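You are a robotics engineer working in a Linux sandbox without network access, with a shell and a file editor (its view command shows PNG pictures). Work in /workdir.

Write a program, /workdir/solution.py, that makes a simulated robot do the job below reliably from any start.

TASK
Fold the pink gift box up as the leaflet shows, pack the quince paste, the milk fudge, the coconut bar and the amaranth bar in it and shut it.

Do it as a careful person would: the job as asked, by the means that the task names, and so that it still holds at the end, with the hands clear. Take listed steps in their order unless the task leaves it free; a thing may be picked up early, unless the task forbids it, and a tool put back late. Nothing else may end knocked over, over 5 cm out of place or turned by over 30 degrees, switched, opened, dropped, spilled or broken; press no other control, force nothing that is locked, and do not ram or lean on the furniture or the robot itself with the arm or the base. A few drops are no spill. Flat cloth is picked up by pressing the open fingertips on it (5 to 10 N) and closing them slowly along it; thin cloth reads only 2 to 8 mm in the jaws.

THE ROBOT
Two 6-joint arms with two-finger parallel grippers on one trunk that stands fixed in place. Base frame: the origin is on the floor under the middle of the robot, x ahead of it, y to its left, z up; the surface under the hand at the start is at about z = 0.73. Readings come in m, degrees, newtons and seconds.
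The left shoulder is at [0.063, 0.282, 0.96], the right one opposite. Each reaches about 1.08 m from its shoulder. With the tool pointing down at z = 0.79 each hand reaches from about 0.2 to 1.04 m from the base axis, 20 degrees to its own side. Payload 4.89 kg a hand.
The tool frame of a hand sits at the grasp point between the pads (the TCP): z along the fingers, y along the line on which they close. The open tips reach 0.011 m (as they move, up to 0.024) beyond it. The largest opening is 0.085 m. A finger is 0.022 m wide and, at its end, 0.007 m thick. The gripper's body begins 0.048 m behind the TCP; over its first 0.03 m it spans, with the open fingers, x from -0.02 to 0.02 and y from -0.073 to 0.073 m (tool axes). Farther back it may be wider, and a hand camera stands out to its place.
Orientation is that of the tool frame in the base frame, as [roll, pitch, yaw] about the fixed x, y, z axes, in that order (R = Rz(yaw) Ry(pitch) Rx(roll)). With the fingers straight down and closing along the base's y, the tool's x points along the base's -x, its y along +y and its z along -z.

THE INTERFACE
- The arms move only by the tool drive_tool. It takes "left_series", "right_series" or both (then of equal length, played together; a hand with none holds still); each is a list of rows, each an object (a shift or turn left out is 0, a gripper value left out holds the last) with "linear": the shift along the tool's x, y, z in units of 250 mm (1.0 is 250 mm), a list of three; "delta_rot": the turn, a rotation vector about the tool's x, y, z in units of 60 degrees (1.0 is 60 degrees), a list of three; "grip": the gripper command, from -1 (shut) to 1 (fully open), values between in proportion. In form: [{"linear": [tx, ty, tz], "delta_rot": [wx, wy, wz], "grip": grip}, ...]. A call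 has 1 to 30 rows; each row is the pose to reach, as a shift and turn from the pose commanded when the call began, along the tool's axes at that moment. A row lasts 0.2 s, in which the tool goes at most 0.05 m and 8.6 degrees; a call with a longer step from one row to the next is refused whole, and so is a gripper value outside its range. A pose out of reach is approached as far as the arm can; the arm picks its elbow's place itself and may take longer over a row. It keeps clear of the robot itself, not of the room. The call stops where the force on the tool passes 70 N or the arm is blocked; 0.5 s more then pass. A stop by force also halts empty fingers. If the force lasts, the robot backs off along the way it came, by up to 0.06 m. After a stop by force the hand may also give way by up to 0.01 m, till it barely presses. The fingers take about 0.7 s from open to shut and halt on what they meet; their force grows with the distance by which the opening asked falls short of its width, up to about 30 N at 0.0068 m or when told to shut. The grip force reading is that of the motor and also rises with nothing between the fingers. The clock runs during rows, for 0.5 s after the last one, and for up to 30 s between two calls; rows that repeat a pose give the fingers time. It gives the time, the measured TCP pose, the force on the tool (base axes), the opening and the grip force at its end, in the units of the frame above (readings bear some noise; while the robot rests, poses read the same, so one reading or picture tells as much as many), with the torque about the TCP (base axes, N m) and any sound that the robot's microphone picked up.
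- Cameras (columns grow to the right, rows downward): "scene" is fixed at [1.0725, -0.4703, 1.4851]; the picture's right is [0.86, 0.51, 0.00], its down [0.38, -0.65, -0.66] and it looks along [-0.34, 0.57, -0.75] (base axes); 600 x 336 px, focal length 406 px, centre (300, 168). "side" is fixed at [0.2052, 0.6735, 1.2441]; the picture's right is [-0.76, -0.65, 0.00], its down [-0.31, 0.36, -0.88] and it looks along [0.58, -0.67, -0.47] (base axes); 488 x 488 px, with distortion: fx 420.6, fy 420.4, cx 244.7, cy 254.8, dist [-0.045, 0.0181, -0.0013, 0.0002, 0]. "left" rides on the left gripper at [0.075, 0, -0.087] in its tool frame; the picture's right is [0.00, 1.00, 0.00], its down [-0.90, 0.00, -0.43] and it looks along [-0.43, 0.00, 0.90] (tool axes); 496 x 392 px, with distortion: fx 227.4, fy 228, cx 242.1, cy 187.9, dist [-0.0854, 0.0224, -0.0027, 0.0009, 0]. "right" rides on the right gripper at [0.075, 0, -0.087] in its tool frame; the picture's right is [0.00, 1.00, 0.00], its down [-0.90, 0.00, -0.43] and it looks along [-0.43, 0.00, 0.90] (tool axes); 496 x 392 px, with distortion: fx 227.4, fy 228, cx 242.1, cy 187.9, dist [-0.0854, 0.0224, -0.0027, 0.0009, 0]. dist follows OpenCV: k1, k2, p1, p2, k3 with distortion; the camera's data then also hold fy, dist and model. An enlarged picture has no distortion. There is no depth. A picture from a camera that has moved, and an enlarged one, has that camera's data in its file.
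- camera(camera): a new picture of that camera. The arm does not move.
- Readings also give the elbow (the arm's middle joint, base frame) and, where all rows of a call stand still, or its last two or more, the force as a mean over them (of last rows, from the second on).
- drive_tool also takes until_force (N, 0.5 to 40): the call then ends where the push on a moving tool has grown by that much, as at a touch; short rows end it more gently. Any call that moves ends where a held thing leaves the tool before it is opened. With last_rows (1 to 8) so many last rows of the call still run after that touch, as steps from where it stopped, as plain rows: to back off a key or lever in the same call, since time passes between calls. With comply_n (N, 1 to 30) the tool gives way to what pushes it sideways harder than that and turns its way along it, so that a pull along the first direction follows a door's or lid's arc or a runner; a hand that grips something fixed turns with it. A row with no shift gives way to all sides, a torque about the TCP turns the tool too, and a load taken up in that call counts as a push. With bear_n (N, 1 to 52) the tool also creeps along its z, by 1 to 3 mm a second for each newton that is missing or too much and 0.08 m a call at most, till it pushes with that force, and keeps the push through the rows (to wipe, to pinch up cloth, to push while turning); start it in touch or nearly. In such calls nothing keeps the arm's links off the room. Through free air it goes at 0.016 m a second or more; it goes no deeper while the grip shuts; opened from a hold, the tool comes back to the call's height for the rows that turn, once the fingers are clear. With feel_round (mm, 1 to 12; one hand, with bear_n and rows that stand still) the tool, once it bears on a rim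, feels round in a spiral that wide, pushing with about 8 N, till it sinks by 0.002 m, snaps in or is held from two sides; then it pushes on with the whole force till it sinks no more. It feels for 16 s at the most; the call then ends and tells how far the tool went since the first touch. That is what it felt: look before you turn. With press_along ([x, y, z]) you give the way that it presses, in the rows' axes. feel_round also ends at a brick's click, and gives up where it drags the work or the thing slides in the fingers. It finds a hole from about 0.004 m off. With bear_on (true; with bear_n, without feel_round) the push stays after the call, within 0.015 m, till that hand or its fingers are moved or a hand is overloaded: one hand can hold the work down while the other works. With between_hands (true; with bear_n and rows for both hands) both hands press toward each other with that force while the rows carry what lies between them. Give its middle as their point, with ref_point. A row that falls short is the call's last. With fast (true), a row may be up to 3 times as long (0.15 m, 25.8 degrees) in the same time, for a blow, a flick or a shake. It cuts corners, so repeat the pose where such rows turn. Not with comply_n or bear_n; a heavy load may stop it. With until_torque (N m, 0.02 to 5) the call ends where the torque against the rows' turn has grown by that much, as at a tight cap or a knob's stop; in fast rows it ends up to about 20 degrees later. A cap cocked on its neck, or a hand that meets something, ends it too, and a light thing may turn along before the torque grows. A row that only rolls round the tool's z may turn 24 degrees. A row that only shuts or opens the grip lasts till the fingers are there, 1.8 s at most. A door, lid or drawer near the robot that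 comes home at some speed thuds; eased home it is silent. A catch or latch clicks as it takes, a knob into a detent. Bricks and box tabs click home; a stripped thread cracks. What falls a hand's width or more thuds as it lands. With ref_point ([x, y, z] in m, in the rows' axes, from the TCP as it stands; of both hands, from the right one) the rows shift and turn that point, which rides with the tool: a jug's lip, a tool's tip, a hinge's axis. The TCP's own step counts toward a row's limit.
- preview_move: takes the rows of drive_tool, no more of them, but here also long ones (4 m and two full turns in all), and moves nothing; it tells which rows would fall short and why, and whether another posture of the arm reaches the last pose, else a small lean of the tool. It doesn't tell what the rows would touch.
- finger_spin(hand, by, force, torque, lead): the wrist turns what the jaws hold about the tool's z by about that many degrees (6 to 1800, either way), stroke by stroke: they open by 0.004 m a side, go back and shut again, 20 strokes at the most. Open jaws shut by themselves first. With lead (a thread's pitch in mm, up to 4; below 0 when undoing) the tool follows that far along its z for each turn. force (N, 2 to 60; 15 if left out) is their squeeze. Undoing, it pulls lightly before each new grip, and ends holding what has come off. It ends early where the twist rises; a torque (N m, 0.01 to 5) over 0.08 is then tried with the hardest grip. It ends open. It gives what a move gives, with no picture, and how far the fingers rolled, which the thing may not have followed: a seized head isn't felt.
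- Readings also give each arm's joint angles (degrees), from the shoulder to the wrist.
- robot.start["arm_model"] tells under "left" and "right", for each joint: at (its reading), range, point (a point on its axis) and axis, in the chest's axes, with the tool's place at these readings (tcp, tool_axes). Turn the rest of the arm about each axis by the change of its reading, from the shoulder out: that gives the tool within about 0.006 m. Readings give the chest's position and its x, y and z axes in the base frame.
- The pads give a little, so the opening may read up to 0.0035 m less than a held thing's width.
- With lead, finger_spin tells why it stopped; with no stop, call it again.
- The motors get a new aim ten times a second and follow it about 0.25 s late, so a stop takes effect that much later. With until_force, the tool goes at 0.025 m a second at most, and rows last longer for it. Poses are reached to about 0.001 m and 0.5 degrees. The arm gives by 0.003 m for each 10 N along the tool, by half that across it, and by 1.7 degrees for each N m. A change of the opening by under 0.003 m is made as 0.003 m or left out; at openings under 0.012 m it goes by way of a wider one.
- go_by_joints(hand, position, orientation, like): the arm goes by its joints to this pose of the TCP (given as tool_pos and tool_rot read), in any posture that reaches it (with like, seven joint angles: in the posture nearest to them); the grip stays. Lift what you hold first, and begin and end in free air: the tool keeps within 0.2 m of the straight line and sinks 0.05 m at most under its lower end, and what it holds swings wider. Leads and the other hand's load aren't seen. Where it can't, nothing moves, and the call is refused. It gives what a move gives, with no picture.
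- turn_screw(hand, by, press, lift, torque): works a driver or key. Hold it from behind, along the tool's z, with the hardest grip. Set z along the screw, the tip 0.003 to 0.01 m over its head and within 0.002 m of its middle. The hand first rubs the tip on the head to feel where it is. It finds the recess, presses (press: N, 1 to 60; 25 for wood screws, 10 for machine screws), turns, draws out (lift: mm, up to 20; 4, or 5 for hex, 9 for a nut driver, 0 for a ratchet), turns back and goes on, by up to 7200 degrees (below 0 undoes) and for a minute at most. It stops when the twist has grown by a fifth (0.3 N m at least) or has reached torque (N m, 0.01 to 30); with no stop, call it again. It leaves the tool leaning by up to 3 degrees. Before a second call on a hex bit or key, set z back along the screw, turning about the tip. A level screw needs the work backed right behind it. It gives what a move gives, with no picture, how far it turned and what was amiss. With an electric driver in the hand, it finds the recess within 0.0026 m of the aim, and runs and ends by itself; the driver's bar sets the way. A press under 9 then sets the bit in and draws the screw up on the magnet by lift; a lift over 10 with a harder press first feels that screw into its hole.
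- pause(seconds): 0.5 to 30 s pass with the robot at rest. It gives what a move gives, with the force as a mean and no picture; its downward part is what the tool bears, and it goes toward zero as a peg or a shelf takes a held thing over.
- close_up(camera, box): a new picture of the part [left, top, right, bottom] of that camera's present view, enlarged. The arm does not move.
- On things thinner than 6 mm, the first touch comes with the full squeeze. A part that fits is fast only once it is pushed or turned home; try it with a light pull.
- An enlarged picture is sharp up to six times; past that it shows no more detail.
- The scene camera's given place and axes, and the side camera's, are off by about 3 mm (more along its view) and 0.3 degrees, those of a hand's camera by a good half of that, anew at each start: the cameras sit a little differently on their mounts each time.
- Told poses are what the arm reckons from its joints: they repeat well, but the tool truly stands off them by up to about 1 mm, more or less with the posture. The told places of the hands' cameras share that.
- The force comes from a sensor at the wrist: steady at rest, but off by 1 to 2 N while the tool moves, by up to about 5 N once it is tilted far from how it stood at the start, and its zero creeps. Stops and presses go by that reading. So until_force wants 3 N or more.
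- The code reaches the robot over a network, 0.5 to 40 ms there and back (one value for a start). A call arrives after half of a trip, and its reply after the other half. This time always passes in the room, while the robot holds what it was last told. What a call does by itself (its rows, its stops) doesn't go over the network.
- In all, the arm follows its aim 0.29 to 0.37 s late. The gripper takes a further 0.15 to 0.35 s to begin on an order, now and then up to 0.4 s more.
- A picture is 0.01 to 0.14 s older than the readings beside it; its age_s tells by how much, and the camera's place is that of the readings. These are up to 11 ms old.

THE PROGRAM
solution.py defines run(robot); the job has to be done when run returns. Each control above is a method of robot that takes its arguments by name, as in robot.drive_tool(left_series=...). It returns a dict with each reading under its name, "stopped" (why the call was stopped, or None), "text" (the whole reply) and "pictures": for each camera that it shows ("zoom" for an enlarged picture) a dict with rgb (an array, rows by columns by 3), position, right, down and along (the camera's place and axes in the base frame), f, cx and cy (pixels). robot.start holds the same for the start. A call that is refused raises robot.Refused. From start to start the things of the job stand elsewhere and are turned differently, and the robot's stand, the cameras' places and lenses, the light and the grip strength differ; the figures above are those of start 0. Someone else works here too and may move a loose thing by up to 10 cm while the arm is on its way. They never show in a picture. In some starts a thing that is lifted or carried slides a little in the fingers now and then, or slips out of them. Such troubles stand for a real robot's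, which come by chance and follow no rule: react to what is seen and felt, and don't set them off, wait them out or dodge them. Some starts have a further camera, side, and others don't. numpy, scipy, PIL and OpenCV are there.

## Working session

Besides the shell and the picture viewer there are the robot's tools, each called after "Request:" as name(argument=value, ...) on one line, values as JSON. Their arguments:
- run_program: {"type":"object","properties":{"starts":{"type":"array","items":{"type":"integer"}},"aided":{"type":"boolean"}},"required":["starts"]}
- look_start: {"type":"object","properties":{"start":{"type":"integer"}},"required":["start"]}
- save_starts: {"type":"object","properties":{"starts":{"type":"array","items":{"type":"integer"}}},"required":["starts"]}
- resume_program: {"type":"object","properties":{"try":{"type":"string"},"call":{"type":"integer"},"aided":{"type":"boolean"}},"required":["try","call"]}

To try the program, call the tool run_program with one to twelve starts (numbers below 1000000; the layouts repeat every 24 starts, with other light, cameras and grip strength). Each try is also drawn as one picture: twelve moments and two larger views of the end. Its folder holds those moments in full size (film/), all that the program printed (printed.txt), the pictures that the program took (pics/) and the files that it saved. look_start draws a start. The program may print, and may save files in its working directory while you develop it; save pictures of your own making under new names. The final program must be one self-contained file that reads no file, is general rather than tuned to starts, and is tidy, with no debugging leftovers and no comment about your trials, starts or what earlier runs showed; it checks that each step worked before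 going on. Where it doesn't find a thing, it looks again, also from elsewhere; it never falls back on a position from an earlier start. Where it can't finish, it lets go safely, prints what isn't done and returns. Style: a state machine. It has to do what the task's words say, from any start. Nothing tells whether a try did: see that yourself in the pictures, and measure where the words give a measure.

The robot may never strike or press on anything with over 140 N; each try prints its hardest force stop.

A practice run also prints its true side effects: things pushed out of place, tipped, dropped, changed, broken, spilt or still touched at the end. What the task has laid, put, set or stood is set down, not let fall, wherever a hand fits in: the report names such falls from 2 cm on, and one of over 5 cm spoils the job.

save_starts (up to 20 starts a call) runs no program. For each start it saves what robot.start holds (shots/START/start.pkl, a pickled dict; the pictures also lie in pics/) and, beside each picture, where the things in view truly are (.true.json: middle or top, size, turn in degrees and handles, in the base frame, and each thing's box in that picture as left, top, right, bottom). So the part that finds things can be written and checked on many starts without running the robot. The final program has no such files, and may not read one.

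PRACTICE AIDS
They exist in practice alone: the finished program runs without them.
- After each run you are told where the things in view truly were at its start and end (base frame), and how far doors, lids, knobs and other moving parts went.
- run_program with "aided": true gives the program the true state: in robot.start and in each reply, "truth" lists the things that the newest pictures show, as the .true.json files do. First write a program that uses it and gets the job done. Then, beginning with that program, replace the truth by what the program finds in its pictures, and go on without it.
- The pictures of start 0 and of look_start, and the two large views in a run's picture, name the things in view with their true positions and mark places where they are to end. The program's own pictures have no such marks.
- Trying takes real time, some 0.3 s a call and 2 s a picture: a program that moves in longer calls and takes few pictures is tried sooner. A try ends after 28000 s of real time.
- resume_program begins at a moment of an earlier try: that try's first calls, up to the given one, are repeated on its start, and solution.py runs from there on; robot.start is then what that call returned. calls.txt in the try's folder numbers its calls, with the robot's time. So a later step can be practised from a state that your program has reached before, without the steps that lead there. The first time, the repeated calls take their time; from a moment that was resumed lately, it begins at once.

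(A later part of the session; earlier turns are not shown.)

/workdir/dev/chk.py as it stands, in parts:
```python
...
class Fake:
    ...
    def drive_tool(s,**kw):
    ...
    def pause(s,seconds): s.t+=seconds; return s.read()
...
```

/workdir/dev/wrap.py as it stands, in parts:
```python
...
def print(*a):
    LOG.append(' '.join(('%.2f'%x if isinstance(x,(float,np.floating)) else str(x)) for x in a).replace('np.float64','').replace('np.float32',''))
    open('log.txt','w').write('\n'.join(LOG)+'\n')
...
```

Request:
resume_program(try="120_start234", call=266)

```text
start 234: the program ran to its end; ended at 633 s after 95 calls; force stops 0; side effects: sweet fudge broken; picture: runs/136_start234/film.png
truly, at the start (base frame, m): pink gift box middle [0.732, -0.067, 0.731], turned -70.0 degrees; quince paste middle [0.734, 0.242, 0.739], turned 145.0 degrees; pink gift box inside top [0.736, -0.065, 0.732], turned -70.0 degrees; milk fudge middle [0.777, -0.282, 0.74], turned -82.0 degrees; coconut bar middle [0.928, -0.288, 0.739], turned 93.0 degrees; amaranth bar middle [0.947, 0.146, 0.739], turned 27.0 degrees; pink gift box left inner wall middle [0.674, 0.091, 0.731], turned to 0.0 degrees (shut 90.0, open 0.0); brass wing nut middle [0.79, 0.397, 0.83], turned -90.0 degrees; pink gift box left wall top middle [0.684, 0.065, 0.731], turned to 0.0 degrees (shut 90.0, open 0.0); pink gift box left outer wall middle [0.693, 0.038, 0.731], turned to -0.0 degrees (shut 90.0, open 0.0); pink gift box left back ear middle [0.768, 0.06, 0.731], turned to 0.0 degrees (shut 90.0, open 0.0); pink gift box left front ear middle [0.622, 0.006, 0.731], turned to -0.0 degrees (shut 90.0, open 0.0); mill bridge middle [0.79, 0.461, 0.819], turned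 -90.0 degrees; pink gift box right front ear middle [0.696, -0.194, 0.731], turned to -0.0 degrees (shut 90.0, open 0.0); new grinding disc middle [0.87, 0.321, 0.742], turned -90.0 degrees; pink gift box left lid wing middle [0.849, 0.079, 0.731], turned to 0.0 degrees (shut 90.0, open 0.0)
truly, at the end (base frame, m): pink gift box middle [0.635, 0.026, 0.731], turned -90.0 degrees; quince paste middle [0.657, 0.061, 0.741], turned 89.0 degrees; pink gift box inside top [0.639, 0.026, 0.732], turned -90.0 degrees; milk fudge middle [0.895, -0.206, 0.739], turned 0.0 degrees; coconut bar middle [0.928, -0.288, 0.739], turned 93.0 degrees; amaranth bar middle [0.691, 0.312, 0.739], turned 94.0 degrees; pink gift box left lid wing middle [0.693, 0.122, 0.837], turned to 0.0 degrees (shut 90.0, open 0.0); pink gift box left wall top middle [0.636, 0.109, 0.783], turned to 90.0 degrees (shut 90.0, open 0.0); pink gift box left outer wall middle [0.636, 0.112, 0.757], turned to 89.5 degrees (shut 90.0, open 0.0); pink gift box tuck flap middle [0.696, 0.025, 0.91], turned to 1.0 degrees (shut 90.0, open 0.0); pink gift box left inner wall middle [0.636, 0.107, 0.757], turned to 90.3 degrees (shut 90.0, open 0.0); pink gift box lid middle [0.692, 0.025, 0.835], turned to -2.4 degrees (shut 90.0, open 0.0); brass wing nut middle [0.79, 0.397, 0.83], turned -90.0 degrees; pink gift box right lid wing middle [0.692, -0.071, 0.837], turned to 0.0 degrees (shut 90.0, open 0.0); pink gift box right back ear middle [0.666, -0.058, 0.756], turned to 89.5 degrees (shut 90.0, open 0.0); pink gift box back wall middle [0.689, 0.025, 0.757], turned to 89.3 degrees (shut 90.0, open 0.0)
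truly, parts that move: pink gift box left inner wall turns from 90 (shut) to 0 (open) degrees: 0 at the start, 0 to 90.3 on the way, 90.3 at the end; pink gift box left wall top turns from 90 (shut) to 0 (open) degrees: 0 at the start, 0 to 90 on the way, 90 at the end; pink gift box left outer wall turns from 90 (shut) to 0 (open) degrees: -0 at the start, -0 to 89.5 on the way, 89.5 at the end; pink gift box left back ear turns from 90 (shut) to 0 (open) degrees: 0 at the start, 0 to 0 on the way, 0 at the end; pink gift box left front ear turns from 90 (shut) to 0 (open) degrees: -0 at the start, -0 to -0 on the way, -0 at the end; pink gift box right front ear turns from 90 (shut) to 0 (open) degrees: -0 at the start, -0 to -0 on the way, -0 at the end; pink gift box left lid wing turns from 90 (shut) to 0 (open) degrees: 0 at the start, 0 to 0 on the way, 0 at the end; pink gift box tuck flap turns from 90 (shut) to 0 (open) degrees: 1 at the start, 1 to 1 on the way, 1 at the end
3.5 *54.8/0.1
4.0 52.1/3.8 51.7/3.6 51.2/4.4 51.2/5.3
4.5 *51.2/0.0
5.0 *46.8/0.0
5.5 43.7/9.1 43.3/10.9 43.3/10.4 43.3/11.2
6.0 43.3/12.9 43.3/11.2 42.8/13.1 43.3/10.9
6.5 42.8/14.7 43.3/12.2 42.8/13.8 42.8/15.0
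```

```bash
cd /workdir && cp final_v2.py solution.py
```

```text
(no output)
```

```bash
cd /workdir && cat > dev/sq3.py <<'E'
def run(robot):
    def go(w,n,z=0): return robot.drive_tool(right_series=[{'grip':2*w/85-1,'linear':[0,0,z/250]}]*n)
    r=go(66,3,DZ); print(r['right_tool_pos'],r['right_tool_rot'],r['right_ft_force'])
    for d,N in PLAN:
        o=[]
        for n in range(N):
            go(66,2); go(62,3); r=go(58-d,12); e='*' if r['stopped'] else ''; r=robot.pause(seconds=0.5)
            w,f=r['right_gripper_width']*1000,r['right_grip_force']; o.append('%s%.1f/%.1f'%(e,w,f))
            if e or f<0.4: print(d,*o); go(70,2); return
        print(d,*o)
    go(70,2)
E
cp dev/sq3.py solution.py; echo "DZ=2.1; PLAN=[(3.5,4),(4.5,6),(5.5,6),(6.5,8)]" >> solution.py
```

```text
(no output)
```

Request:
resume_program(try="120_start234", call=266)

```text
start 234: the program ran to its end; ended at 482 s after 6 calls; force stops 0; side effects: sweet fudge broken; picture: runs/137_start234/film.png
truly, at the start (base frame, m): pink gift box middle [0.732, -0.067, 0.731], turned -70.0 degrees; quince paste middle [0.734, 0.242, 0.739], turned 145.0 degrees; pink gift box inside top [0.736, -0.065, 0.732], turned -70.0 degrees; milk fudge middle [0.777, -0.282, 0.74], turned -82.0 degrees; coconut bar middle [0.928, -0.288, 0.739], turned 93.0 degrees; amaranth bar middle [0.947, 0.146, 0.739], turned 27.0 degrees; pink gift box left inner wall middle [0.674, 0.091, 0.731], turned to 0.0 degrees (shut 90.0, open 0.0); brass wing nut middle [0.79, 0.397, 0.83], turned -90.0 degrees; pink gift box left wall top middle [0.684, 0.065, 0.731], turned to 0.0 degrees (shut 90.0, open 0.0); pink gift box left outer wall middle [0.693, 0.038, 0.731],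 turned to -0.0 degrees (shut 90.0, open 0.0); pink gift box left back ear middle [0.768, 0.06, 0.731], turned to 0.0 degrees (shut 90.0, open 0.0); pink gift box left front ear middle [0.622, 0.006, 0.731], turned to -0.0 degrees (shut 90.0, open 0.0); mill bridge middle [0.79, 0.461, 0.819], turned -90.0 degrees; pink gift box right front ear middle [0.696, -0.194, 0.731], turned to -0.0 degrees (shut 90.0, open 0.0); new grinding disc middle [0.87, 0.321, 0.742], turned -90.0 degrees; pink gift box left lid wing middle [0.849, 0.079, 0.731], turned to 0.0 degrees (shut 90.0, open 0.0)
truly, at the end (base frame, m): pink gift box middle [0.635, 0.026, 0.731], turned -90.0 degrees; quince paste middle [0.657, 0.061, 0.741], turned 89.0 degrees; pink gift box inside top [0.639, 0.026, 0.732], turned -90.0 degrees; milk fudge middle [0.896, -0.203, 0.739], turned 0.0 degrees; coconut bar middle [0.928, -0.288, 0.739], turned 93.0 degrees; amaranth bar middle [0.691, 0.312, 0.739], turned 94.0 degrees; pink gift box left lid wing middle [0.693, 0.122, 0.837], turned to 0.0 degrees (shut 90.0, open 0.0); pink gift box left wall top middle [0.636, 0.109, 0.783], turned to 90.0 degrees (shut 90.0, open 0.0); pink gift box left outer wall middle [0.636, 0.112, 0.757], turned to 89.5 degrees (shut 90.0, open 0.0); pink gift box tuck flap middle [0.696, 0.025, 0.91], turned to 1.0 degrees (shut 90.0, open 0.0); pink gift box left inner wall middle [0.636, 0.107, 0.757], turned to 90.3 degrees (shut 90.0, open 0.0); pink gift box lid middle [0.692, 0.025, 0.835], turned to -2.4 degrees (shut 90.0, open 0.0); brass wing nut middle [0.79, 0.397, 0.83], turned -90.0 degrees; pink gift box right lid wing middle [0.692, -0.071, 0.837], turned to 0.0 degrees (shut 90.0, open 0.0);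 pink gift box right back ear middle [0.666, -0.058, 0.756], turned to 89.5 degrees (shut 90.0, open 0.0); pink gift box back wall middle [0.689, 0.025, 0.757], turned to 89.3 degrees (shut 90.0, open 0.0)
truly, parts that move: pink gift box left inner wall turns from 90 (shut) to 0 (open) degrees: 0 at the start, 0 to 90.3 on the way, 90.3 at the end; pink gift box left wall top turns from 90 (shut) to 0 (open) degrees: 0 at the start, 0 to 90 on the way, 90 at the end; pink gift box left outer wall turns from 90 (shut) to 0 (open) degrees: -0 at the start, -0 to 89.5 on the way, 89.5 at the end; pink gift box left back ear turns from 90 (shut) to 0 (open) degrees: 0 at the start, 0 to 0 on the way, 0 at the end; pink gift box left front ear turns from 90 (shut) to 0 (open) degrees: -0 at the start, -0 to -0 on the way, -0 at the end; pink gift box right front ear turns from 90 (shut) to 0 (open) degrees: -0 at the start, -0 to -0 on the way, -0 at the end; pink gift box left lid wing turns from 90 (shut) to 0 (open) degrees: 0 at the start, 0 to 0 on the way, 0 at the end; pink gift box tuck flap turns from 90 (shut) to 0 (open) degrees: 1 at the start, 1 to 1 on the way, 1 at the end
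[0.8955, -0.1994, 0.7534] [-179.8, 19.8, 90.4] [0.2, -1.5, -1.6]
3.5 *54.8/0.1
```

```bash
cd /workdir && cp final_v2.py solution.py
```

```text
(no output)
```

```bash
cd /workdir && cat > solution.py <<'E'
def run(robot):
    r=robot.drive_tool(right_series=[{'grip':1}]*2); print(r['right_tool_pos'],r['right_gripper_width'])
E
```

```text
(no output)
```

Request:
resume_program(try="120_start234", call=266)

```text
start 234: the program ran to its end; ended at 475 s after 1 calls; force stops 0; side effects: none; picture: runs/138_start234/film.png
truly, at the start (base frame, m): pink gift box middle [0.732, -0.067, 0.731], turned -70.0 degrees; quince paste middle [0.734, 0.242, 0.739], turned 145.0 degrees; pink gift box inside top [0.736, -0.065, 0.732], turned -70.0 degrees; milk fudge middle [0.777, -0.282, 0.74], turned -82.0 degrees; coconut bar middle [0.928, -0.288, 0.739], turned 93.0 degrees; amaranth bar middle [0.947, 0.146, 0.739], turned 27.0 degrees; pink gift box left inner wall middle [0.674, 0.091, 0.731], turned to 0.0 degrees (shut 90.0, open 0.0); brass wing nut middle [0.79, 0.397, 0.83], turned -90.0 degrees; pink gift box left wall top middle [0.684, 0.065, 0.731], turned to 0.0 degrees (shut 90.0, open 0.0); pink gift box left outer wall middle [0.693, 0.038, 0.731], turned to -0.0 degrees (shut 90.0, open 0.0); pink gift box left back ear middle [0.768, 0.06, 0.731], turned to 0.0 degrees (shut 90.0, open 0.0); pink gift box left front ear middle [0.622, 0.006, 0.731], turned to -0.0 degrees (shut 90.0, open 0.0); mill bridge middle [0.79, 0.461, 0.819], turned -90.0 degrees; pink gift box right front ear middle [0.696, -0.194, 0.731], turned to -0.0 degrees (shut 90.0, open 0.0); new grinding disc middle [0.87, 0.321, 0.742],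 turned -90.0 degrees; pink gift box left lid wing middle [0.849, 0.079, 0.731], turned to 0.0 degrees (shut 90.0, open 0.0)
truly, at the end (base frame, m): pink gift box middle [0.635, 0.026, 0.731], turned -90.0 degrees; quince paste middle [0.657, 0.061, 0.741], turned 89.0 degrees; pink gift box inside top [0.639, 0.026, 0.732], turned -90.0 degrees; milk fudge middle [0.894, -0.203, 0.739], turned 0.0 degrees; coconut bar middle [0.928, -0.288, 0.739], turned 93.0 degrees; amaranth bar middle [0.691, 0.312, 0.739], turned 94.0 degrees; pink gift box left lid wing middle [0.693, 0.122, 0.837], turned to 0.0 degrees (shut 90.0, open 0.0); pink gift box left wall top middle [0.636, 0.109, 0.783], turned to 90.0 degrees (shut 90.0, open 0.0); pink gift box left outer wall middle [0.636, 0.112, 0.757], turned to 89.5 degrees (shut 90.0, open 0.0); pink gift box tuck flap middle [0.696, 0.025, 0.91], turned to 1.0 degrees (shut 90.0, open 0.0); pink gift box left inner wall middle [0.636, 0.107, 0.757], turned to 90.3 degrees (shut 90.0, open 0.0); pink gift box lid middle [0.692, 0.025, 0.835], turned to -2.4 degrees (shut 90.0, open 0.0); brass wing nut middle [0.79, 0.397, 0.83], turned -90.0 degrees; pink gift box right lid wing middle [0.692, -0.071, 0.837], turned to 0.0 degrees (shut 90.0, open 0.0); pink gift box right back ear middle [0.666, -0.058, 0.756], turned to 89.5 degrees (shut 90.0, open 0.0); pink gift box back wall middle [0.689, 0.025, 0.757], turned to 89.3 degrees (shut 90.0, open 0.0)
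truly, parts that move: pink gift box left inner wall turns from 90 (shut) to 0 (open) degrees: 0 at the start, 0 to 90.3 on the way, 90.3 at the end; pink gift box left wall top turns from 90 (shut) to 0 (open) degrees: 0 at the start, 0 to 90 on the way, 90 at the end; pink gift box left outer wall turns from 90 (shut) to 0 (open) degrees: -0 at the start, -0 to 89.5 on the way, 89.5 at the end; pink gift box left back ear turns from 90 (shut) to 0 (open) degrees: 0 at the start, 0 to 0 on the way, 0 at the end; pink gift box left front ear turns from 90 (shut) to 0 (open) degrees: -0 at the start, -0 to -0 on the way, -0 at the end; pink gift box right front ear turns from 90 (shut) to 0 (open) degrees: -0 at the start, -0 to -0 on the way, -0 at the end; pink gift box left lid wing turns from 90 (shut) to 0 (open) degrees: 0 at the start, 0 to 0 on the way, 0 at the end; pink gift box tuck flap turns from 90 (shut) to 0 (open) degrees: 1 at the start, 1 to 1 on the way, 1 at the end
[0.8955, -0.1985, 0.7558] 0.0848
```

```bash
cd /workdir && cp final_v2.py solution.py
```

```text
(no output)
```

```bash
cd /workdir && cat > dev/sq4.py <<'E'
def run(robot):
    def go(w,n,z=0): return robot.drive_tool(right_series=[{'grip':2*w/85-1,'linear':[0,0,z/250]}]*n)
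    r=go(66,3,DZ)
    for ws,N in PLAN:
        for n in range(N):
            go(68,2); o=[]; bad=False
            for w in ws:
                r=go(w,6); e='*' if r['stopped'] else ''
                o.append('%s%.1f/%.1f'%(e,r['right_gripper_width']*1000,r['right_grip_force']))
                if e: bad=True; break
            print(*o)
            if bad or r['right_grip_force']<0.4: go(70,2); return
    go(70,2)
E
cp dev/sq4.py solution.py; echo "DZ=0; PLAN=[((61.2,58.1,55.0,51.9),12)]" >> solution.py
```

```text
(no output)
```

Request:
resume_program(try="120_start234", call=266)

```text
start 234: the program ran to its end; ended at 484 s after 6 calls; force stops 0; side effects: sweet fudge broken; picture: runs/139_start234/film.png
truly, at the start (base frame, m): pink gift box middle [0.732, -0.067, 0.731], turned -70.0 degrees; quince paste middle [0.734, 0.242, 0.739], turned 145.0 degrees; pink gift box inside top [0.736, -0.065, 0.732], turned -70.0 degrees; milk fudge middle [0.777, -0.282, 0.74], turned -82.0 degrees; coconut bar middle [0.928, -0.288, 0.739], turned 93.0 degrees; amaranth bar middle [0.947, 0.146, 0.739], turned 27.0 degrees; pink gift box left inner wall middle [0.674, 0.091, 0.731], turned to 0.0 degrees (shut 90.0, open 0.0); brass wing nut middle [0.79, 0.397, 0.83], turned -90.0 degrees; pink gift box left wall top middle [0.684, 0.065, 0.731], turned to 0.0 degrees (shut 90.0, open 0.0); pink gift box left outer wall middle [0.693, 0.038, 0.731], turned to -0.0 degrees (shut 90.0, open 0.0); pink gift box left back ear middle [0.768, 0.06, 0.731], turned to 0.0 degrees (shut 90.0, open 0.0); pink gift box left front ear middle [0.622, 0.006, 0.731], turned to -0.0 degrees (shut 90.0, open 0.0); mill bridge middle [0.79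, 0.461, 0.819], turned -90.0 degrees; pink gift box right front ear middle [0.696, -0.194, 0.731], turned to -0.0 degrees (shut 90.0, open 0.0); new grinding disc middle [0.87, 0.321, 0.742], turned -90.0 degrees; pink gift box left lid wing middle [0.849, 0.079, 0.731], turned to 0.0 degrees (shut 90.0, open 0.0)
truly, at the end (base frame, m): pink gift box middle [0.635, 0.026, 0.731], turned -90.0 degrees; quince paste middle [0.657, 0.061, 0.741], turned 89.0 degrees; pink gift box inside top [0.639, 0.026, 0.732], turned -90.0 degrees; milk fudge middle [0.896, -0.203, 0.739], turned 0.0 degrees; coconut bar middle [0.928, -0.288, 0.739], turned 93.0 degrees; amaranth bar middle [0.691, 0.312, 0.739], turned 94.0 degrees; pink gift box left lid wing middle [0.693, 0.122, 0.837], turned to 0.0 degrees (shut 90.0, open 0.0); pink gift box left wall top middle [0.636, 0.109, 0.783], turned to 90.0 degrees (shut 90.0, open 0.0); pink gift box left outer wall middle [0.636, 0.112, 0.757], turned to 89.5 degrees (shut 90.0, open 0.0); pink gift box tuck flap middle [0.696, 0.025, 0.91], turned to 1.0 degrees (shut 90.0, open 0.0); pink gift box left inner wall middle [0.636, 0.107, 0.757], turned to 90.3 degrees (shut 90.0, open 0.0); pink gift box lid middle [0.692, 0.025, 0.835], turned to -2.4 degrees (shut 90.0, open 0.0); brass wing nut middle [0.79, 0.397, 0.83], turned -90.0 degrees; pink gift box right lid wing middle [0.692, -0.071, 0.837], turned to 0.0 degrees (shut 90.0, open 0.0); pink gift box right back ear middle [0.666, -0.058, 0.756], turned to 89.5 degrees (shut 90.0, open 0.0); pink gift box back wall middle [0.689, 0.025, 0.757], turned to 89.3 degrees (shut 90.0, open 0.0)
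truly, parts that move: pink gift box left inner wall turns from 90 (shut) to 0 (open) degrees: 0 at the start, 0 to 90.3 on the way, 90.3 at the end; pink gift box left wall top turns from 90 (shut) to 0 (open) degrees: 0 at the start, 0 to 90 on the way, 90 at the end; pink gift box left outer wall turns from 90 (shut) to 0 (open) degrees: -0 at the start, -0 to 89.5 on the way, 89.5 at the end; pink gift box left back ear turns from 90 (shut) to 0 (open) degrees: 0 at the start, 0 to 0 on the way, 0 at the end; pink gift box left front ear turns from 90 (shut) to 0 (open) degrees: -0 at the start, -0 to -0 on the way, -0 at the end; pink gift box right front ear turns from 90 (shut) to 0 (open) degrees: -0 at the start, -0 to -0 on the way, -0 at the end; pink gift box left lid wing turns from 90 (shut) to 0 (open) degrees: 0 at the start, 0 to 0 on the way, 0 at the end; pink gift box tuck flap turns from 90 (shut) to 0 (open) degrees: 1 at the start, 1 to 1 on the way, 1 at the end
60.9/0.1 58.0/0.1 *55.2/0.1
```

```bash
cd /workdir && cp final_v2.py solution.py
```

```text
(no output)
```

```bash
cd /workdir && python3 - <<'E'
import glob,re,collections
rows=[]
for f in glob.glob('runs/*/log.txt'):
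    n=int(f.split('/')[1].split('_')[0]); s=f.split('start')[1].split('/')[0]
    for l in open(f):
        m=re.search(r'pick \d+ (\w+) (\w) (\d+) (\d+) w=([\d.]+) F=([\d.]+)',l)
        if m: rows.append((n,s,m[1],int(m[3]),int(m[4]),float(m[5]),float(m[6])))
rows.sort()
for name in ('coc','qui','ama'):
  print(name,' '.join(f'{r[5]}/{r[6]}' for r in rows if r[2]==name and r[3]==58 and r[0]>=91))
print('mil34',' '.join(f'{r[5]}/{r[6]}' for r in rows if r[2]=='mil' and r[3]==34 and r[0]>=60))
for n in (48,49,52,67,70):
    f=sorted(glob.glob(f'runs/{n}_*/solution.py'))[0]
    print(n,[l.strip()[:200] for l in open(f) if l.startswith('SQUASH') or 'SQUASH[' in l or 'SQUASH ' in l][:3])
E
cp dev/sq4.py solution.py; echo "DZ=0; PLAN=[((62.5,59.6,56.5),5),((62.3,59.2,56.1),5),((62,58.8,55.7),5),((61.5,58.4,55.3),5)]" >> solution.py
```

```text
coc 58.1/7.0 58.0/7.7 57.9/6.4 58.1/9.1 58.4/5.1 58.4/5.2 58.0/8.0 58.3/6.6 58.1/9.1 58.3/7.8 82.1/0.1 58.0/9.4 58.4/11.8 58.0/8.2 58.0/8.9 57.9/7.7 57.9/8.0 58.1/10.1 58.3/9.1 58.0/12.0 58.1/10.9 58.1/11.3 58.0/4.8 58.5/10.5 58.1/6.3 58.3/7.0 58.1/6.1 58.1/6.1 58.1/7.7 58.3/7.6 58.1/4.9 58.4/12.0 58.5/9.3 58.4/10.7
qui 53.9/2.2 53.7/0.9 54.0/0.7 54.0/1.6 54.1/1.3 82.4/0.0 53.4/1.2 53.4/1.4 54.0/1.0 53.9/1.1 54.0/2.1 54.0/2.0 54.3/1.2 54.0/1.3 53.6/1.6 82.4/0.1 54.0/2.0 54.4/1.9 54.1/2.1 53.9/2.6 54.0/1.6 52.8/1.8 53.9/0.4 54.3/1.2 53.6/0.7 53.9/1.1 54.0/1.3 54.0/2.0 53.5/1.5 54.3/1.7 54.0/1.2 84.8/0.1 54.0/1.1 54.0/1.7 54.0/1.4 54.0/1.9
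ama 55.2/9.7 55.2/9.9 84.8/0.0 55.7/9.1 55.7/9.5 55.0/12.7 56.0/7.0 56.0/11.1 82.1/0.1 55.1/12.5 55.3/9.6 55.7/9.2 55.2/11.9 54.8/13.3 55.2/12.1 55.0/9.9 54.8/11.2 55.2/12.4 54.8/15.3 55.2/13.8 55.7/7.9 56.0/7.8 54.7/11.3 54.7/11.7 54.8/12.6 55.7/8.0 55.5/7.6 55.9/7.7 55.2/9.9 55.2/10.6 55.6/8.1 55.6/8.3 54.8/11.2 54.8/10.7 54.8/11.1 55.3/14.2
mil34 32.1/9.5 32.0/8.6 31.5/10.7 32.0/6.4 31.6/11.8 31.6/8.0 31.9/8.6 31.5/11.2 32.4/5.8Traceback (most recent call last):
  File "<stdin>", line 13, in <module>
IndexError: list index out of range
```

Request:
resume_program(try="120_start234", call=266)

```text
start 234: the program ran to its end; ended at 499 s after 14 calls; force stops 0; side effects: none; picture: runs/140_start234/film.png
truly, at the start (base frame, m): pink gift box middle [0.732, -0.067, 0.731], turned -70.0 degrees; quince paste middle [0.734, 0.242, 0.739], turned 145.0 degrees; pink gift box inside top [0.736, -0.065, 0.732], turned -70.0 degrees; milk fudge middle [0.777, -0.282, 0.74], turned -82.0 degrees; coconut bar middle [0.928, -0.288, 0.739], turned 93.0 degrees; amaranth bar middle [0.947, 0.146, 0.739], turned 27.0 degrees; pink gift box left inner wall middle [0.674, 0.091, 0.731], turned to 0.0 degrees (shut 90.0, open 0.0); brass wing nut middle [0.79, 0.397, 0.83], turned -90.0 degrees; pink gift box left wall top middle [0.684, 0.065, 0.731], turned to 0.0 degrees (shut 90.0, open 0.0); pink gift box left outer wall middle [0.693, 0.038, 0.731], turned to -0.0 degrees (shut 90.0, open 0.0); pink gift box left back ear middle [0.768, 0.06, 0.731], turned to 0.0 degrees (shut 90.0, open 0.0); pink gift box left front ear middle [0.622, 0.006, 0.731], turned to -0.0 degrees (shut 90.0, open 0.0); mill bridge middle [0.79, 0.461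, 0.819], turned -90.0 degrees; pink gift box right front ear middle [0.696, -0.194, 0.731], turned to -0.0 degrees (shut 90.0, open 0.0); new grinding disc middle [0.87, 0.321, 0.742], turned -90.0 degrees; pink gift box left lid wing middle [0.849, 0.079, 0.731], turned to 0.0 degrees (shut 90.0, open 0.0)
truly, at the end (base frame, m): pink gift box middle [0.635, 0.026, 0.731], turned -90.0 degrees; quince paste middle [0.657, 0.061, 0.741], turned 89.0 degrees; pink gift box inside top [0.639, 0.026, 0.732], turned -90.0 degrees; milk fudge middle [0.895, -0.204, 0.739], turned 0.0 degrees; coconut bar middle [0.928, -0.288, 0.739], turned 93.0 degrees; amaranth bar middle [0.691, 0.312, 0.739], turned 94.0 degrees; pink gift box left lid wing middle [0.693, 0.122, 0.837], turned to 0.0 degrees (shut 90.0, open 0.0); pink gift box left wall top middle [0.636, 0.109, 0.783], turned to 90.0 degrees (shut 90.0, open 0.0); pink gift box left outer wall middle [0.636, 0.112, 0.757], turned to 89.5 degrees (shut 90.0, open 0.0); pink gift box tuck flap middle [0.696, 0.025, 0.91], turned to 1.0 degrees (shut 90.0, open 0.0); pink gift box left inner wall middle [0.636, 0.107, 0.757], turned to 90.3 degrees (shut 90.0, open 0.0); pink gift box lid middle [0.692, 0.025, 0.835], turned to -2.4 degrees (shut 90.0, open 0.0); brass wing nut middle [0.79, 0.397, 0.83], turned -90.0 degrees; pink gift box right lid wing middle [0.692, -0.071, 0.837], turned to 0.0 degrees (shut 90.0, open 0.0); pink gift box right back ear middle [0.666, -0.058, 0.756], turned to 89.5 degrees (shut 90.0, open 0.0); pink gift box back wall middle [0.689, 0.025, 0.757], turned to 89.3 degrees (shut 90.0, open 0.0)
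truly, parts that move: pink gift box left inner wall turns from 90 (shut) to 0 (open) degrees: 0 at the start, 0 to 90.3 on the way, 90.3 at the end; pink gift box left wall top turns from 90 (shut) to 0 (open) degrees: 0 at the start, 0 to 90 on the way, 90 at the end; pink gift box left outer wall turns from 90 (shut) to 0 (open) degrees: -0 at the start, -0 to 89.5 on the way, 89.5 at the end; pink gift box left back ear turns from 90 (shut) to 0 (open) degrees: 0 at the start, 0 to 0 on the way, 0 at the end; pink gift box left front ear turns from 90 (shut) to 0 (open) degrees: -0 at the start, -0 to -0 on the way, -0 at the end; pink gift box right front ear turns from 90 (shut) to 0 (open) degrees: -0 at the start, -0 to -0 on the way, -0 at the end; pink gift box left lid wing turns from 90 (shut) to 0 (open) degrees: 0 at the start, 0 to 0 on the way, 0 at the end; pink gift box tuck flap turns from 90 (shut) to 0 (open) degrees: 1 at the start, 1 to 1 on the way, 1 at the end
62.8/0.1 60.1/0.1 57.1/1.1
62.4/0.0 59.2/0.1 56.7/1.7
62.8/0.1 59.6/0.1 *57.1/0.1
```

```bash
cd /workdir && cp final_v2.py solution.py
```

```text
(no output)
```

```bash
cd /workdir && cp final_v2.py solution.py && md5sum solution.py
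```

```text
e924188bc36f3075da4bc4dadbb547c8  solution.py
```

Request:
run_program(starts=[236,237,238,239,240,241,242,243,244,245,246,247])

```text
start 236: the program ran to its end; ended at 575 s after 325 calls; force stops 0; side effects: none; picture: runs/141_start236/film.png
truly, at the start (base frame, m): pink gift box middle [0.687, -0.026, 0.731], turned -67.0 degrees; quince paste middle [0.69, 0.252, 0.739], turned -162.0 degrees; pink gift box inside top [0.691, -0.024, 0.732], turned -67.0 degrees; milk fudge middle [0.715, -0.289, 0.739], turned 136.0 degrees; coconut bar middle [0.803, -0.253, 0.739], turned 172.0 degrees; amaranth bar middle [0.84, 0.209, 0.739], turned -30.0 degrees; pink gift box right inner wall middle [0.753, -0.181, 0.731], turned to 0.0 degrees (shut 90.0, open 0.0); pink gift box right front ear middle [0.657, -0.155, 0.731], turned to -0.0 degrees (shut 90.0, open 0.0); pink gift box right wall top middle [0.742, -0.155, 0.731], turned to 0.0 degrees (shut 90.0, open 0.0); pink gift box left inner wall middle [0.621, 0.129, 0.731], turned to 0.0 degrees (shut 90.0, open 0.0); pink gift box right outer wall middle [0.731, -0.129, 0.731], turned to -0.0 degrees (shut 90.0, open 0.0); pink gift box left wall top middle [0.632, 0.103, 0.731], turned to 0.0 degrees (shut 90.0, open 0.0); pink gift box left front ear middle [0.574, 0.042, 0.731], turned to -0.0 degrees (shut 90.0, open 0.0); pink gift box left outer wall middle [0.643, 0.077, 0.731], turned to -0.0 degrees (shut 90.0, open 0.0); pink gift box right back ear middle [0.801, -0.094, 0.731], turned to 0.0 degrees (shut 90.0, open 0.0); pink gift box left back ear middle [0.717, 0.103, 0.731], turned to 0.0 degrees (shut 90.0, open 0.0)
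truly, at the end (base frame, m): pink gift box middle [0.633, -0.001, 0.731], turned -89.0 degrees; quince paste middle [0.655, 0.041, 0.741], turned -91.0 degrees; pink gift box inside top [0.637, -0.001, 0.732], turned -89.0 degrees; milk fudge middle [0.653, -0.036, 0.741], turned 91.0 degrees; coconut bar middle [0.613, -0.042, 0.741], turned 90.0 degrees; amaranth bar middle [0.613, 0.036, 0.741], turned -90.0 degrees; pink gift box right wall top middle [0.634, -0.084, 0.783], turned to 90.1 degrees (shut 90.0, open 0.0); pink gift box left wall top middle [0.632, 0.083, 0.783], turned to 91.0 degrees (shut 90.0, open 0.0); pink gift box right back ear middle [0.663, -0.084, 0.755], turned to 89.5 degrees (shut 90.0, open 0.0); pink gift box right outer wall middle [0.634, -0.087, 0.757], turned to 89.5 degrees (shut 90.0, open 0.0); pink gift box right lid wing middle [0.632, -0.079, 0.763], turned to 88.8 degrees (shut 90.0, open 0.0); pink gift box right inner wall middle [0.634, -0.081, 0.757], turned to 89.1 degrees (shut 90.0, open 0.0); pink gift box left outer wall middle [0.632, 0.085, 0.757], turned to 89.5 degrees (shut 90.0, open 0.0); pink gift box left lid wing middle [0.63, 0.078, 0.763], turned to 87.7 degrees (shut 90.0, open 0.0); pink gift box right front ear middle [0.603, -0.085, 0.756], turned to 89.5 degrees (shut 90.0, open 0.0); pink gift box left inner wall middle [0.632, 0.081, 0.757], turned to 89.2 degrees (shut 90.0, open 0.0)
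truly, parts that move: pink gift box right inner wall turns from 90 (shut) to 0 (open) degrees: 0 at the start, 0 to 106.6 on the way, 89.1 at the end; pink gift box right front ear turns from 90 (shut) to 0 (open) degrees: -0 at the start, -27.7 to 162.2 on the way, 89.5 at the end; pink gift box right wall top turns from 90 (shut) to 0 (open) degrees: 0 at the start, -0.1 to 102.5 on the way, 90.1 at the end; pink gift box left inner wall turns from 90 (shut) to 0 (open) degrees: 0 at the start, 0 to 107.7 on the way, 89.2 at the end; pink gift box right outer wall turns from 90 (shut) to 0 (open) degrees: -0 at the start, -0 to 90.4 on the way, 89.5 at the end; pink gift box left wall top turns from 90 (shut) to 0 (open) degrees: 0 at the start, 0 to 103 on the way, 91 at the end; pink gift box left front ear turns from 90 (shut) to 0 (open) degrees: -0 at the start, -27.7 to 158.8 on the way, 89.5 at the end; pink gift box left outer wall turns from 90 (shut) to 0 (open) degrees: -0 at the start, -0 to 90.5 on the way, 89.5 at the end

start 237: the program ran to its end; ended at 763 s after 441 calls; force stops 0; side effects: none; picture: runs/141_start237/film.png
truly, at the start (base frame, m): pink gift box middle [0.851, -0.148, 0.731], turned 77.0 degrees; quince paste middle [0.708, 0.133, 0.739], turned 76.0 degrees; pink gift box inside top [0.847, -0.147, 0.732], turned 77.0 degrees; milk fudge middle [0.67, -0.357, 0.739], turned -44.0 degrees; coconut bar middle [0.903, -0.346, 0.739], turned -6.0 degrees; amaranth bar middle [0.659, 0.273, 0.739], turned -148.0 degrees; pink gift box right lid wing middle [0.717, -0.018, 0.731], turned to 0.0 degrees (shut 90.0, open 0.0); pink gift box left lid wing middle [0.674, -0.207, 0.731], turned to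 0.0 degrees (shut 90.0, open 0.0); pink gift box left back ear middle [0.751, -0.235, 0.731], turned to 0.0 degrees (shut 90.0, open 0.0); brass wing nut middle [0.79, 0.347, 0.83], turned -90.0 degrees; pink gift box tuck flap middle [0.624, -0.096, 0.731], turned to -0.0 degrees (shut 90.0, open 0.0); pink gift box left inner wall middle [0.813, -0.312, 0.731], turned to 0.0 degrees (shut 90.0, open 0.0); pink gift box left wall top middle [0.82, -0.285, 0.731], turned to 0.0 degrees (shut 90.0, open 0.0); pink gift box left outer wall middle [0.826, -0.257, 0.731], turned to -0.0 degrees (shut 90.0, open 0.0); pink gift box lid middle [0.697, -0.113, 0.731], turned to -0.0 degrees (shut 90.0, open 0.0); pink gift box right back ear middle [0.799, -0.027, 0.731], turned to 0.0 degrees (shut 90.0, open 0.0)
truly, at the end (base frame, m): pink gift box middle [0.633, -0.001, 0.731], turned -89.0 degrees; quince paste middle [0.651, 0.042, 0.741], turned 91.0 degrees; pink gift box inside top [0.637, -0.001, 0.732], turned -89.0 degrees; milk fudge middle [0.651, -0.035, 0.741], turned -89.0 degrees; coconut bar middle [0.61, -0.041, 0.741], turned -90.0 degrees; amaranth bar middle [0.613, 0.035, 0.741], turned -89.0 degrees; pink gift box right wall top middle [0.634, -0.085, 0.783], turned to 91.7 degrees (shut 90.0, open 0.0); pink gift box left wall top middle [0.632, 0.083, 0.783], turned to 91.0 degrees (shut 90.0, open 0.0); pink gift box right back ear middle [0.664, -0.084, 0.755], turned to 89.5 degrees (shut 90.0, open 0.0); pink gift box right outer wall middle [0.634, -0.087, 0.757], turned to 89.5 degrees (shut 90.0, open 0.0); pink gift box right lid wing middle [0.632, -0.079, 0.763], turned to 87.9 degrees (shut 90.0, open 0.0); pink gift box right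 inner wall middle [0.634, -0.082, 0.757], turned to 88.4 degrees (shut 90.0, open 0.0); pink gift box right front ear middle [0.603, -0.085, 0.756], turned to 89.5 degrees (shut 90.0, open 0.0); pink gift box left lid wing middle [0.63, 0.077, 0.763], turned to 88.2 degrees (shut 90.0, open 0.0); pink gift box left outer wall middle [0.632, 0.085, 0.757], turned to 89.5 degrees (shut 90.0, open 0.0); pink gift box left inner wall middle [0.632, 0.08, 0.757], turned to 88.8 degrees (shut 90.0, open 0.0)
truly, parts that move: pink gift box right lid wing turns from 90 (shut) to 0 (open) degrees: 0 at the start, 0 to 145.3 on the way, 87.9 at the end; pink gift box left lid wing turns from 90 (shut) to 0 (open) degrees: 0 at the start, 0 to 140.9 on the way, 88.2 at the end; pink gift box left back ear turns from 90 (shut) to 0 (open) degrees: 0 at the start, -27.9 to 150.2 on the way, 89.5 at the end; pink gift box tuck flap turns from 90 (shut) to 0 (open) degrees: -0 at the start, -0.6 to 109.8 on the way, 90.1 at the end; pink gift box left inner wall turns from 90 (shut) to 0 (open) degrees: 0 at the start, 0 to 107.8 on the way, 88.8 at the end; pink gift box left wall top turns from 90 (shut) to 0 (open) degrees: 0 at the start, -0.1 to 102.4 on the way, 91 at the end; pink gift box left outer wall turns from 90 (shut) to 0 (open) degrees: -0 at the start, -0 to 90.5 on the way, 89.5 at the end; pink gift box lid turns from 90 (shut) to 0 (open) degrees: -0 at the start, -36.5 to 89.5 on the way, 89.5 at the end
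PACK: the sweet has slipped out of the fingers

start 238: the program ran to its end; ended at 624 s after 348 calls; force stops 0; side effects: none; picture: runs/141_start238/film.png
truly, at the start (base frame, m): pink gift box middle [0.771, -0.097, 0.731], turned -99.0 degrees; quince paste middle [0.939, 0.091, 0.739], turned -11.0 degrees; pink gift box inside top [0.775, -0.098, 0.732], turned -99.0 degrees; milk fudge middle [0.936, -0.335, 0.739], turned -94.0 degrees; coconut bar middle [0.845, -0.316, 0.739], turned -23.0 degrees; amaranth bar middle [0.752, 0.155, 0.739], turned -65.0 degrees; pink gift box right inner wall middle [0.745, -0.263, 0.731], turned to 0.0 degrees (shut 90.0, open 0.0); pink gift box right front ear middle [0.677, -0.19, 0.731], turned to -0.0 degrees (shut 90.0, open 0.0); pink gift box right wall top middle [0.749, -0.235, 0.731], turned to 0.0 degrees (shut 90.0, open 0.0); brass wing nut middle [0.84, 0.347, 0.83], turned -90.0 degrees; pink gift box right outer wall middle [0.753, -0.208, 0.731], turned to -0.0 degrees (shut 90.0, open 0.0); mill bridge middle [0.84, 0.411, 0.819], turned -90.0 degrees; pink gift box left front ear middle [0.71, 0.021, 0.731], turned to -0.0 degrees (shut 90.0, open 0.0); pink gift box right back ear middle [0.831, -0.214, 0.731], turned to 0.0 degrees (shut 90.0, open 0.0); pink gift box left inner wall middle [0.797, 0.069, 0.731], turned to 0.0 degrees (shut 90.0, open 0.0); pink gift box front wall middle [0.693, -0.085, 0.731], turned to 0.0 degrees (shut 90.0, open 0.0)
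truly, at the end (base frame, m): pink gift box middle [0.687, -0.073, 0.731], turned -90.0 degrees; quince paste middle [0.708, -0.032, 0.741], turned 89.0 degrees; pink gift box inside top [0.691, -0.073, 0.732], turned -90.0 degrees; milk fudge middle [0.706, -0.109, 0.741], turned -89.0 degrees; coconut bar middle [0.668, -0.114, 0.741], turned -90.0 degrees; amaranth bar middle [0.667, -0.037, 0.741], turned -91.0 degrees; pink gift box right wall top middle [0.687, -0.157, 0.783], turned to 92.4 degrees (shut 90.0, open 0.0); pink gift box left wall top middle [0.688, 0.011, 0.783], turned to 90.2 degrees (shut 90.0, open 0.0); pink gift box right back ear middle [0.717, -0.157, 0.755], turned to 89.5 degrees (shut 90.0, open 0.0); pink gift box right outer wall middle [0.687, -0.159, 0.757], turned to 89.5 degrees (shut 90.0, open 0.0); pink gift box right lid wing middle [0.685, -0.151, 0.763], turned to 87.9 degrees (shut 90.0, open 0.0); pink gift box right inner wall middle [0.687, -0.154, 0.757], turned to 87.7 degrees (shut 90.0, open 0.0); pink gift box right front ear middle [0.656, -0.156, 0.756], turned to 89.5 degrees (shut 90.0, open 0.0); pink gift box left outer wall middle [0.688, 0.013, 0.757], turned to 89.5 degrees (shut 90.0, open 0.0); pink gift box left lid wing middle [0.686, 0.005, 0.763], turned to 88.8 degrees (shut 90.0, open 0.0); pink gift box left inner wall middle [0.688, 0.008, 0.757], turned to 89.0 degrees (shut 90.0, open 0.0)
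truly, parts that move: pink gift box right inner wall turns from 90 (shut) to 0 (open) degrees: 0 at the start, 0 to 106.5 on the way, 87.7 at the end; pink gift box right front ear turns from 90 (shut) to 0 (open) degrees: -0 at the start, -27.7 to 159.5 on the way, 89.5 at the end; pink gift box right wall top turns from 90 (shut) to 0 (open) degrees: 0 at the start, -0.1 to 101.7 on the way, 92.4 at the end; pink gift box right outer wall turns from 90 (shut) to 0 (open) degrees: -0 at the start, -0 to 90.5 on the way, 89.5 at the end; pink gift box left front ear turns from 90 (shut) to 0 (open) degrees: -0 at the start, -27.7 to 160.4 on the way, 89.5 at the end; pink gift box right back ear turns from 90 (shut) to 0 (open) degrees: 0 at the start, -27.7 to 154.7 on the way, 89.5 at the end; pink gift box left inner wall turns from 90 (shut) to 0 (open) degrees: 0 at the start, 0 to 107.6 on the way, 89 at the end; pink gift box front wall turns from 90 (shut) to 0 (open) degrees: 0 at the start, 0 to 149.8 on the way, 89.2 at the end

start 239: the program ran to its end; ended at 692 s after 394 calls; force stops 0; side effects: none; picture: runs/141_start239/film.png
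truly, at the start (base frame, m): pink gift box middle [0.79, -0.079, 0.731], turned -50.0 degrees; quince paste middle [0.711, 0.154, 0.739], turned 104.0 degrees; pink gift box inside top [0.793, -0.076, 0.732], turned -50.0 degrees; milk fudge middle [0.934, -0.307, 0.739], turned 137.0 degrees; coconut bar middle [0.852, -0.345, 0.739], turned -117.0 degrees; amaranth bar middle [0.91, 0.106, 0.741], turned 7.0 degrees; brass wing nut middle [0.79, 0.297, 0.83], turned -90.0 degrees; mill bridge middle [0.79, 0.361, 0.819], turned -90.0 degrees; brass wing nut middle [0.79, 0.425, 0.83], turned -90.0 degrees; new grinding disc middle [0.87, 0.221, 0.742], turned -90.0 degrees; pink gift box left inner wall middle [0.683, 0.051, 0.731], turned to 0.0 degrees (shut 90.0, open 0.0); pink gift box left back ear middle [0.782, 0.053, 0.731], turned to 0.0 degrees (shut 90.0, open 0.0); pink gift box left wall top middle [0.7, 0.03, 0.731], turned to 0.0 degrees (shut 90.0, open 0.0); pink gift box left lid wing middle [0.851, 0.098, 0.731], turned to 0.0 degrees (shut 90.0, open 0.0); pink gift box left outer wall middle [0.718, 0.008, 0.731], turned to 0.0 degrees (shut 90.0, open 0.0); pink gift box right front ear middle [0.797, -0.211, 0.731], turned to -0.0 degrees (shut 90.0, open 0.0)
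truly, at the end (base frame, m): pink gift box middle [0.633, -0.105, 0.731], turned -89.0 degrees; quince paste middle [0.655, -0.064, 0.741], turned 91.0 degrees; pink gift box inside top [0.637, -0.105, 0.732], turned -89.0 degrees; milk fudge middle [0.656, -0.141, 0.741], turned 92.0 degrees; coconut bar middle [0.615, -0.147, 0.741], turned -90.0 degrees; amaranth bar middle [0.616, -0.07, 0.741], turned 90.0 degrees; pink gift box right wall top middle [0.634, -0.189, 0.783], turned to 90.3 degrees (shut 90.0, open 0.0); pink gift box left wall top middle [0.633, -0.022, 0.783], turned to 90.1 degrees (shut 90.0, open 0.0); pink gift box right back ear middle [0.664, -0.189, 0.755], turned to 89.5 degrees (shut 90.0, open 0.0); pink gift box right outer wall middle [0.634, -0.191, 0.757], turned to 89.5 degrees (shut 90.0, open 0.0); pink gift box right lid wing middle [0.632, -0.184, 0.763], turned to 87.9 degrees (shut 90.0, open 0.0); pink gift box right inner wall middle [0.634, -0.187, 0.757], turned to 89.8 degrees (shut 90.0, open 0.0); pink gift box left lid wing middle [0.631, -0.028, 0.763], turned to 88.8 degrees (shut 90.0, open 0.0); pink gift box left outer wall middle [0.633, -0.019, 0.757], turned to 89.5 degrees (shut 90.0, open 0.0); pink gift box right front ear middle [0.604, -0.189, 0.756], turned to 89.5 degrees (shut 90.0, open 0.0); pink gift box left inner wall middle [0.633, -0.025, 0.758], turned to 89.2 degrees (shut 90.0, open 0.0)
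truly, parts that move: pink gift box left inner wall turns from 90 (shut) to 0 (open) degrees: 0 at the start, 0 to 103.1 on the way, 89.2 at the end; pink gift box left back ear turns from 90 (shut) to 0 (open) degrees: 0 at the start, -26.3 to 150.4 on the way, 89.5 at the end; pink gift box left wall top turns from 90 (shut) to 0 (open) degrees: 0 at the start, -0.1 to 102.3 on the way, 90.1 at the end; pink gift box left lid wing turns from 90 (shut) to 0 (open) degrees: 0 at the start, 0 to 145.4 on the way, 88.8 at the end; pink gift box left outer wall turns from 90 (shut) to 0 (open) degrees: 0 at the start, 0 to 90.5 on the way, 89.5 at the end; pink gift box right front ear turns from 90 (shut) to 0 (open) degrees: -0 at the start, -28.1 to 161.8 on the way, 89.5 at the end; pink gift box front wall turns from 90 (shut) to 0 (open) degrees: -0 at the start, -0 to 150.3 on the way, 89.3 at the end; pink gift box right outer wall turns from 90 (shut) to 0 (open) degrees: -0 at the start, -0 to 90.6 on the way, 89.5 at the end

start 240: the program ran to its end; ended at 678 s after 393 calls; force stops 0; side effects: none; picture: runs/141_start240/film.png
truly, at the start (base frame, m): pink gift box middle [0.776, 0.06, 0.731], turned -116.0 degrees; quince paste middle [0.706, 0.416, 0.739], turned 152.0 degrees; pink gift box inside top [0.78, 0.058, 0.732], turned -116.0 degrees; milk fudge middle [0.698, -0.152, 0.739], turned 58.0 degrees; coconut bar middle [0.772, -0.17, 0.739], turned -116.0 degrees; amaranth bar middle [0.952, 0.301, 0.739], turned -13.0 degrees; pink gift box right inner wall middle [0.703, -0.091, 0.731], turned to -0.0 degrees (shut 90.0, open 0.0); pink gift box right wall top middle [0.715, -0.066, 0.731], turned to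 -0.0 degrees (shut 90.0, open 0.0); pink gift box right outer wall middle [0.727, -0.041, 0.731], turned to 0.0 degrees (shut 90.0, open 0.0); pink gift box right front ear middle [0.659, -0.002, 0.731], turned to -0.0 degrees (shut 90.0, open 0.0); pink gift box right back ear middle [0.8, -0.07, 0.731], turned to 0.0 degrees (shut 90.0, open 0.0); pink gift box left front ear middle [0.752, 0.19, 0.731], turned to -0.0 degrees (shut 90.0, open 0.0); pink gift box right lid wing middle [0.878, -0.096, 0.731], turned to 0.0 degrees (shut 90.0, open 0.0); pink gift box front wall middle [0.705, 0.095, 0.731], turned to 0.0 degrees (shut 90.0, open 0.0); pink gift box back wall middle [0.848, 0.026, 0.731], turned to -0.0 degrees (shut 90.0, open 0.0); brass wing nut middle [0.84, 0.497, 0.83], turned -90.0 degrees
truly, at the end (base frame, m): pink gift box middle [0.682, 0.071, 0.731], turned -90.0 degrees; quince paste middle [0.703, 0.111, 0.741], turned 89.0 degrees; pink gift box inside top [0.686, 0.071, 0.732], turned -90.0 degrees; milk fudge middle [0.702, 0.035, 0.741], turned -90.0 degrees; coconut bar middle [0.659, 0.031, 0.741], turned -92.0 degrees; amaranth bar middle [0.662, 0.108, 0.741], turned -91.0 degrees; pink gift box left wall top middle [0.682, 0.155, 0.783], turned to 90.1 degrees (shut 90.0, open 0.0); pink gift box right wall top middle [0.681, -0.013, 0.783], turned to 91.2 degrees (shut 90.0, open 0.0); pink gift box left back ear middle [0.712, 0.155, 0.755], turned to 89.5 degrees (shut 90.0, open 0.0); pink gift box left outer wall middle [0.682, 0.157, 0.757], turned to 89.5 degrees (shut 90.0, open 0.0); pink gift box left lid wing middle [0.681, 0.149, 0.763], turned to 87.8 degrees (shut 90.0, open 0.0); pink gift box left inner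 wall middle [0.682, 0.152, 0.757], turned to 90.0 degrees (shut 90.0, open 0.0); pink gift box left front ear middle [0.652, 0.155, 0.756], turned to 89.5 degrees (shut 90.0, open 0.0); pink gift box right outer wall middle [0.681, -0.015, 0.757], turned to 89.5 degrees (shut 90.0, open 0.0); pink gift box right lid wing middle [0.68, -0.007, 0.763], turned to 87.7 degrees (shut 90.0, open 0.0); pink gift box right inner wall middle [0.681, -0.01, 0.757], turned to 89.0 degrees (shut 90.0, open 0.0)
truly, parts that move: pink gift box right inner wall turns from 90 (shut) to 0 (open) degrees: -0 at the start, -0 to 106.2 on the way, 89 at the end; pink gift box right wall top turns from 90 (shut) to 0 (open) degrees: -0 at the start, -0.1 to 102.9 on the way, 91.2 at the end; pink gift box right outer wall turns from 90 (shut) to 0 (open) degrees: 0 at the start, 0 to 90.5 on the way, 89.5 at the end; pink gift box right front ear turns from 90 (shut) to 0 (open) degrees: -0 at the start, -27.7 to 159 on the way, 89.5 at the end; pink gift box right back ear turns from 90 (shut) to 0 (open) degrees: 0 at the start, -27.7 to 151.8 on the way, 89.5 at the end; pink gift box left front ear turns from 90 (shut) to 0 (open) degrees: -0 at the start, -27.7 to 159.9 on the way, 89.5 at the end; pink gift box right lid wing turns from 90 (shut) to 0 (open) degrees: 0 at the start, 0 to 142.9 on the way, 87.7 at the end; pink gift box front wall turns from 90 (shut) to 0 (open) degrees: 0 at the start, 0 to 150 on the way, 89.3 at the end

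start 241: the program ran to its end; ended at 650 s after 371 calls; force stops 0; side effects: none; picture: runs/141_start241/film.png
truly, at the start (base frame, m): pink gift box middle [0.737, 0.099, 0.731], turned -124.0 degrees; quince paste middle [0.712, 0.44, 0.739], turned 75.0 degrees; pink gift box inside top [0.74, 0.097, 0.732], turned -124.0 degrees; milk fudge middle [0.975, -0.126, 0.739], turned -92.0 degrees; coconut bar middle [0.758, -0.179, 0.739], turned -55.0 degrees; amaranth bar middle [0.991, 0.227, 0.739], turned 178.0 degrees; pink gift box left front ear middle [0.732, 0.231, 0.731], turned to -0.0 degrees (shut 90.0, open 0.0); pink gift box right inner wall middle [0.642, -0.04, 0.731], turned to 0.0 degrees (shut 90.0, open 0.0); pink gift box front wall middle [0.671, 0.143, 0.731], turned to 0.0 degrees (shut 90.0, open 0.0); pink gift box right wall top middle [0.658, -0.017, 0.731], turned to 0.0 degrees (shut 90.0, open 0.0); brass wing nut middle [0.84, 0.497, 0.83], turned -90.0 degrees; pink gift box right back ear middle [0.741, -0.033, 0.731], turned to 0.0 degrees (shut 90.0, open 0.0); pink gift box left wall top middle [0.816, 0.215, 0.731], turned to 0.0 degrees (shut 90.0, open 0.0); pink gift box left outer wall middle [0.8, 0.191, 0.731], turned to -0.0 degrees (shut 90.0, open 0.0); pink gift box right outer wall middle [0.674, 0.006, 0.731], turned to -0.0 degrees (shut 90.0, open 0.0); pink gift box left inner wall middle [0.831, 0.238, 0.731], turned to 0.0 degrees (shut 90.0, open 0.0)
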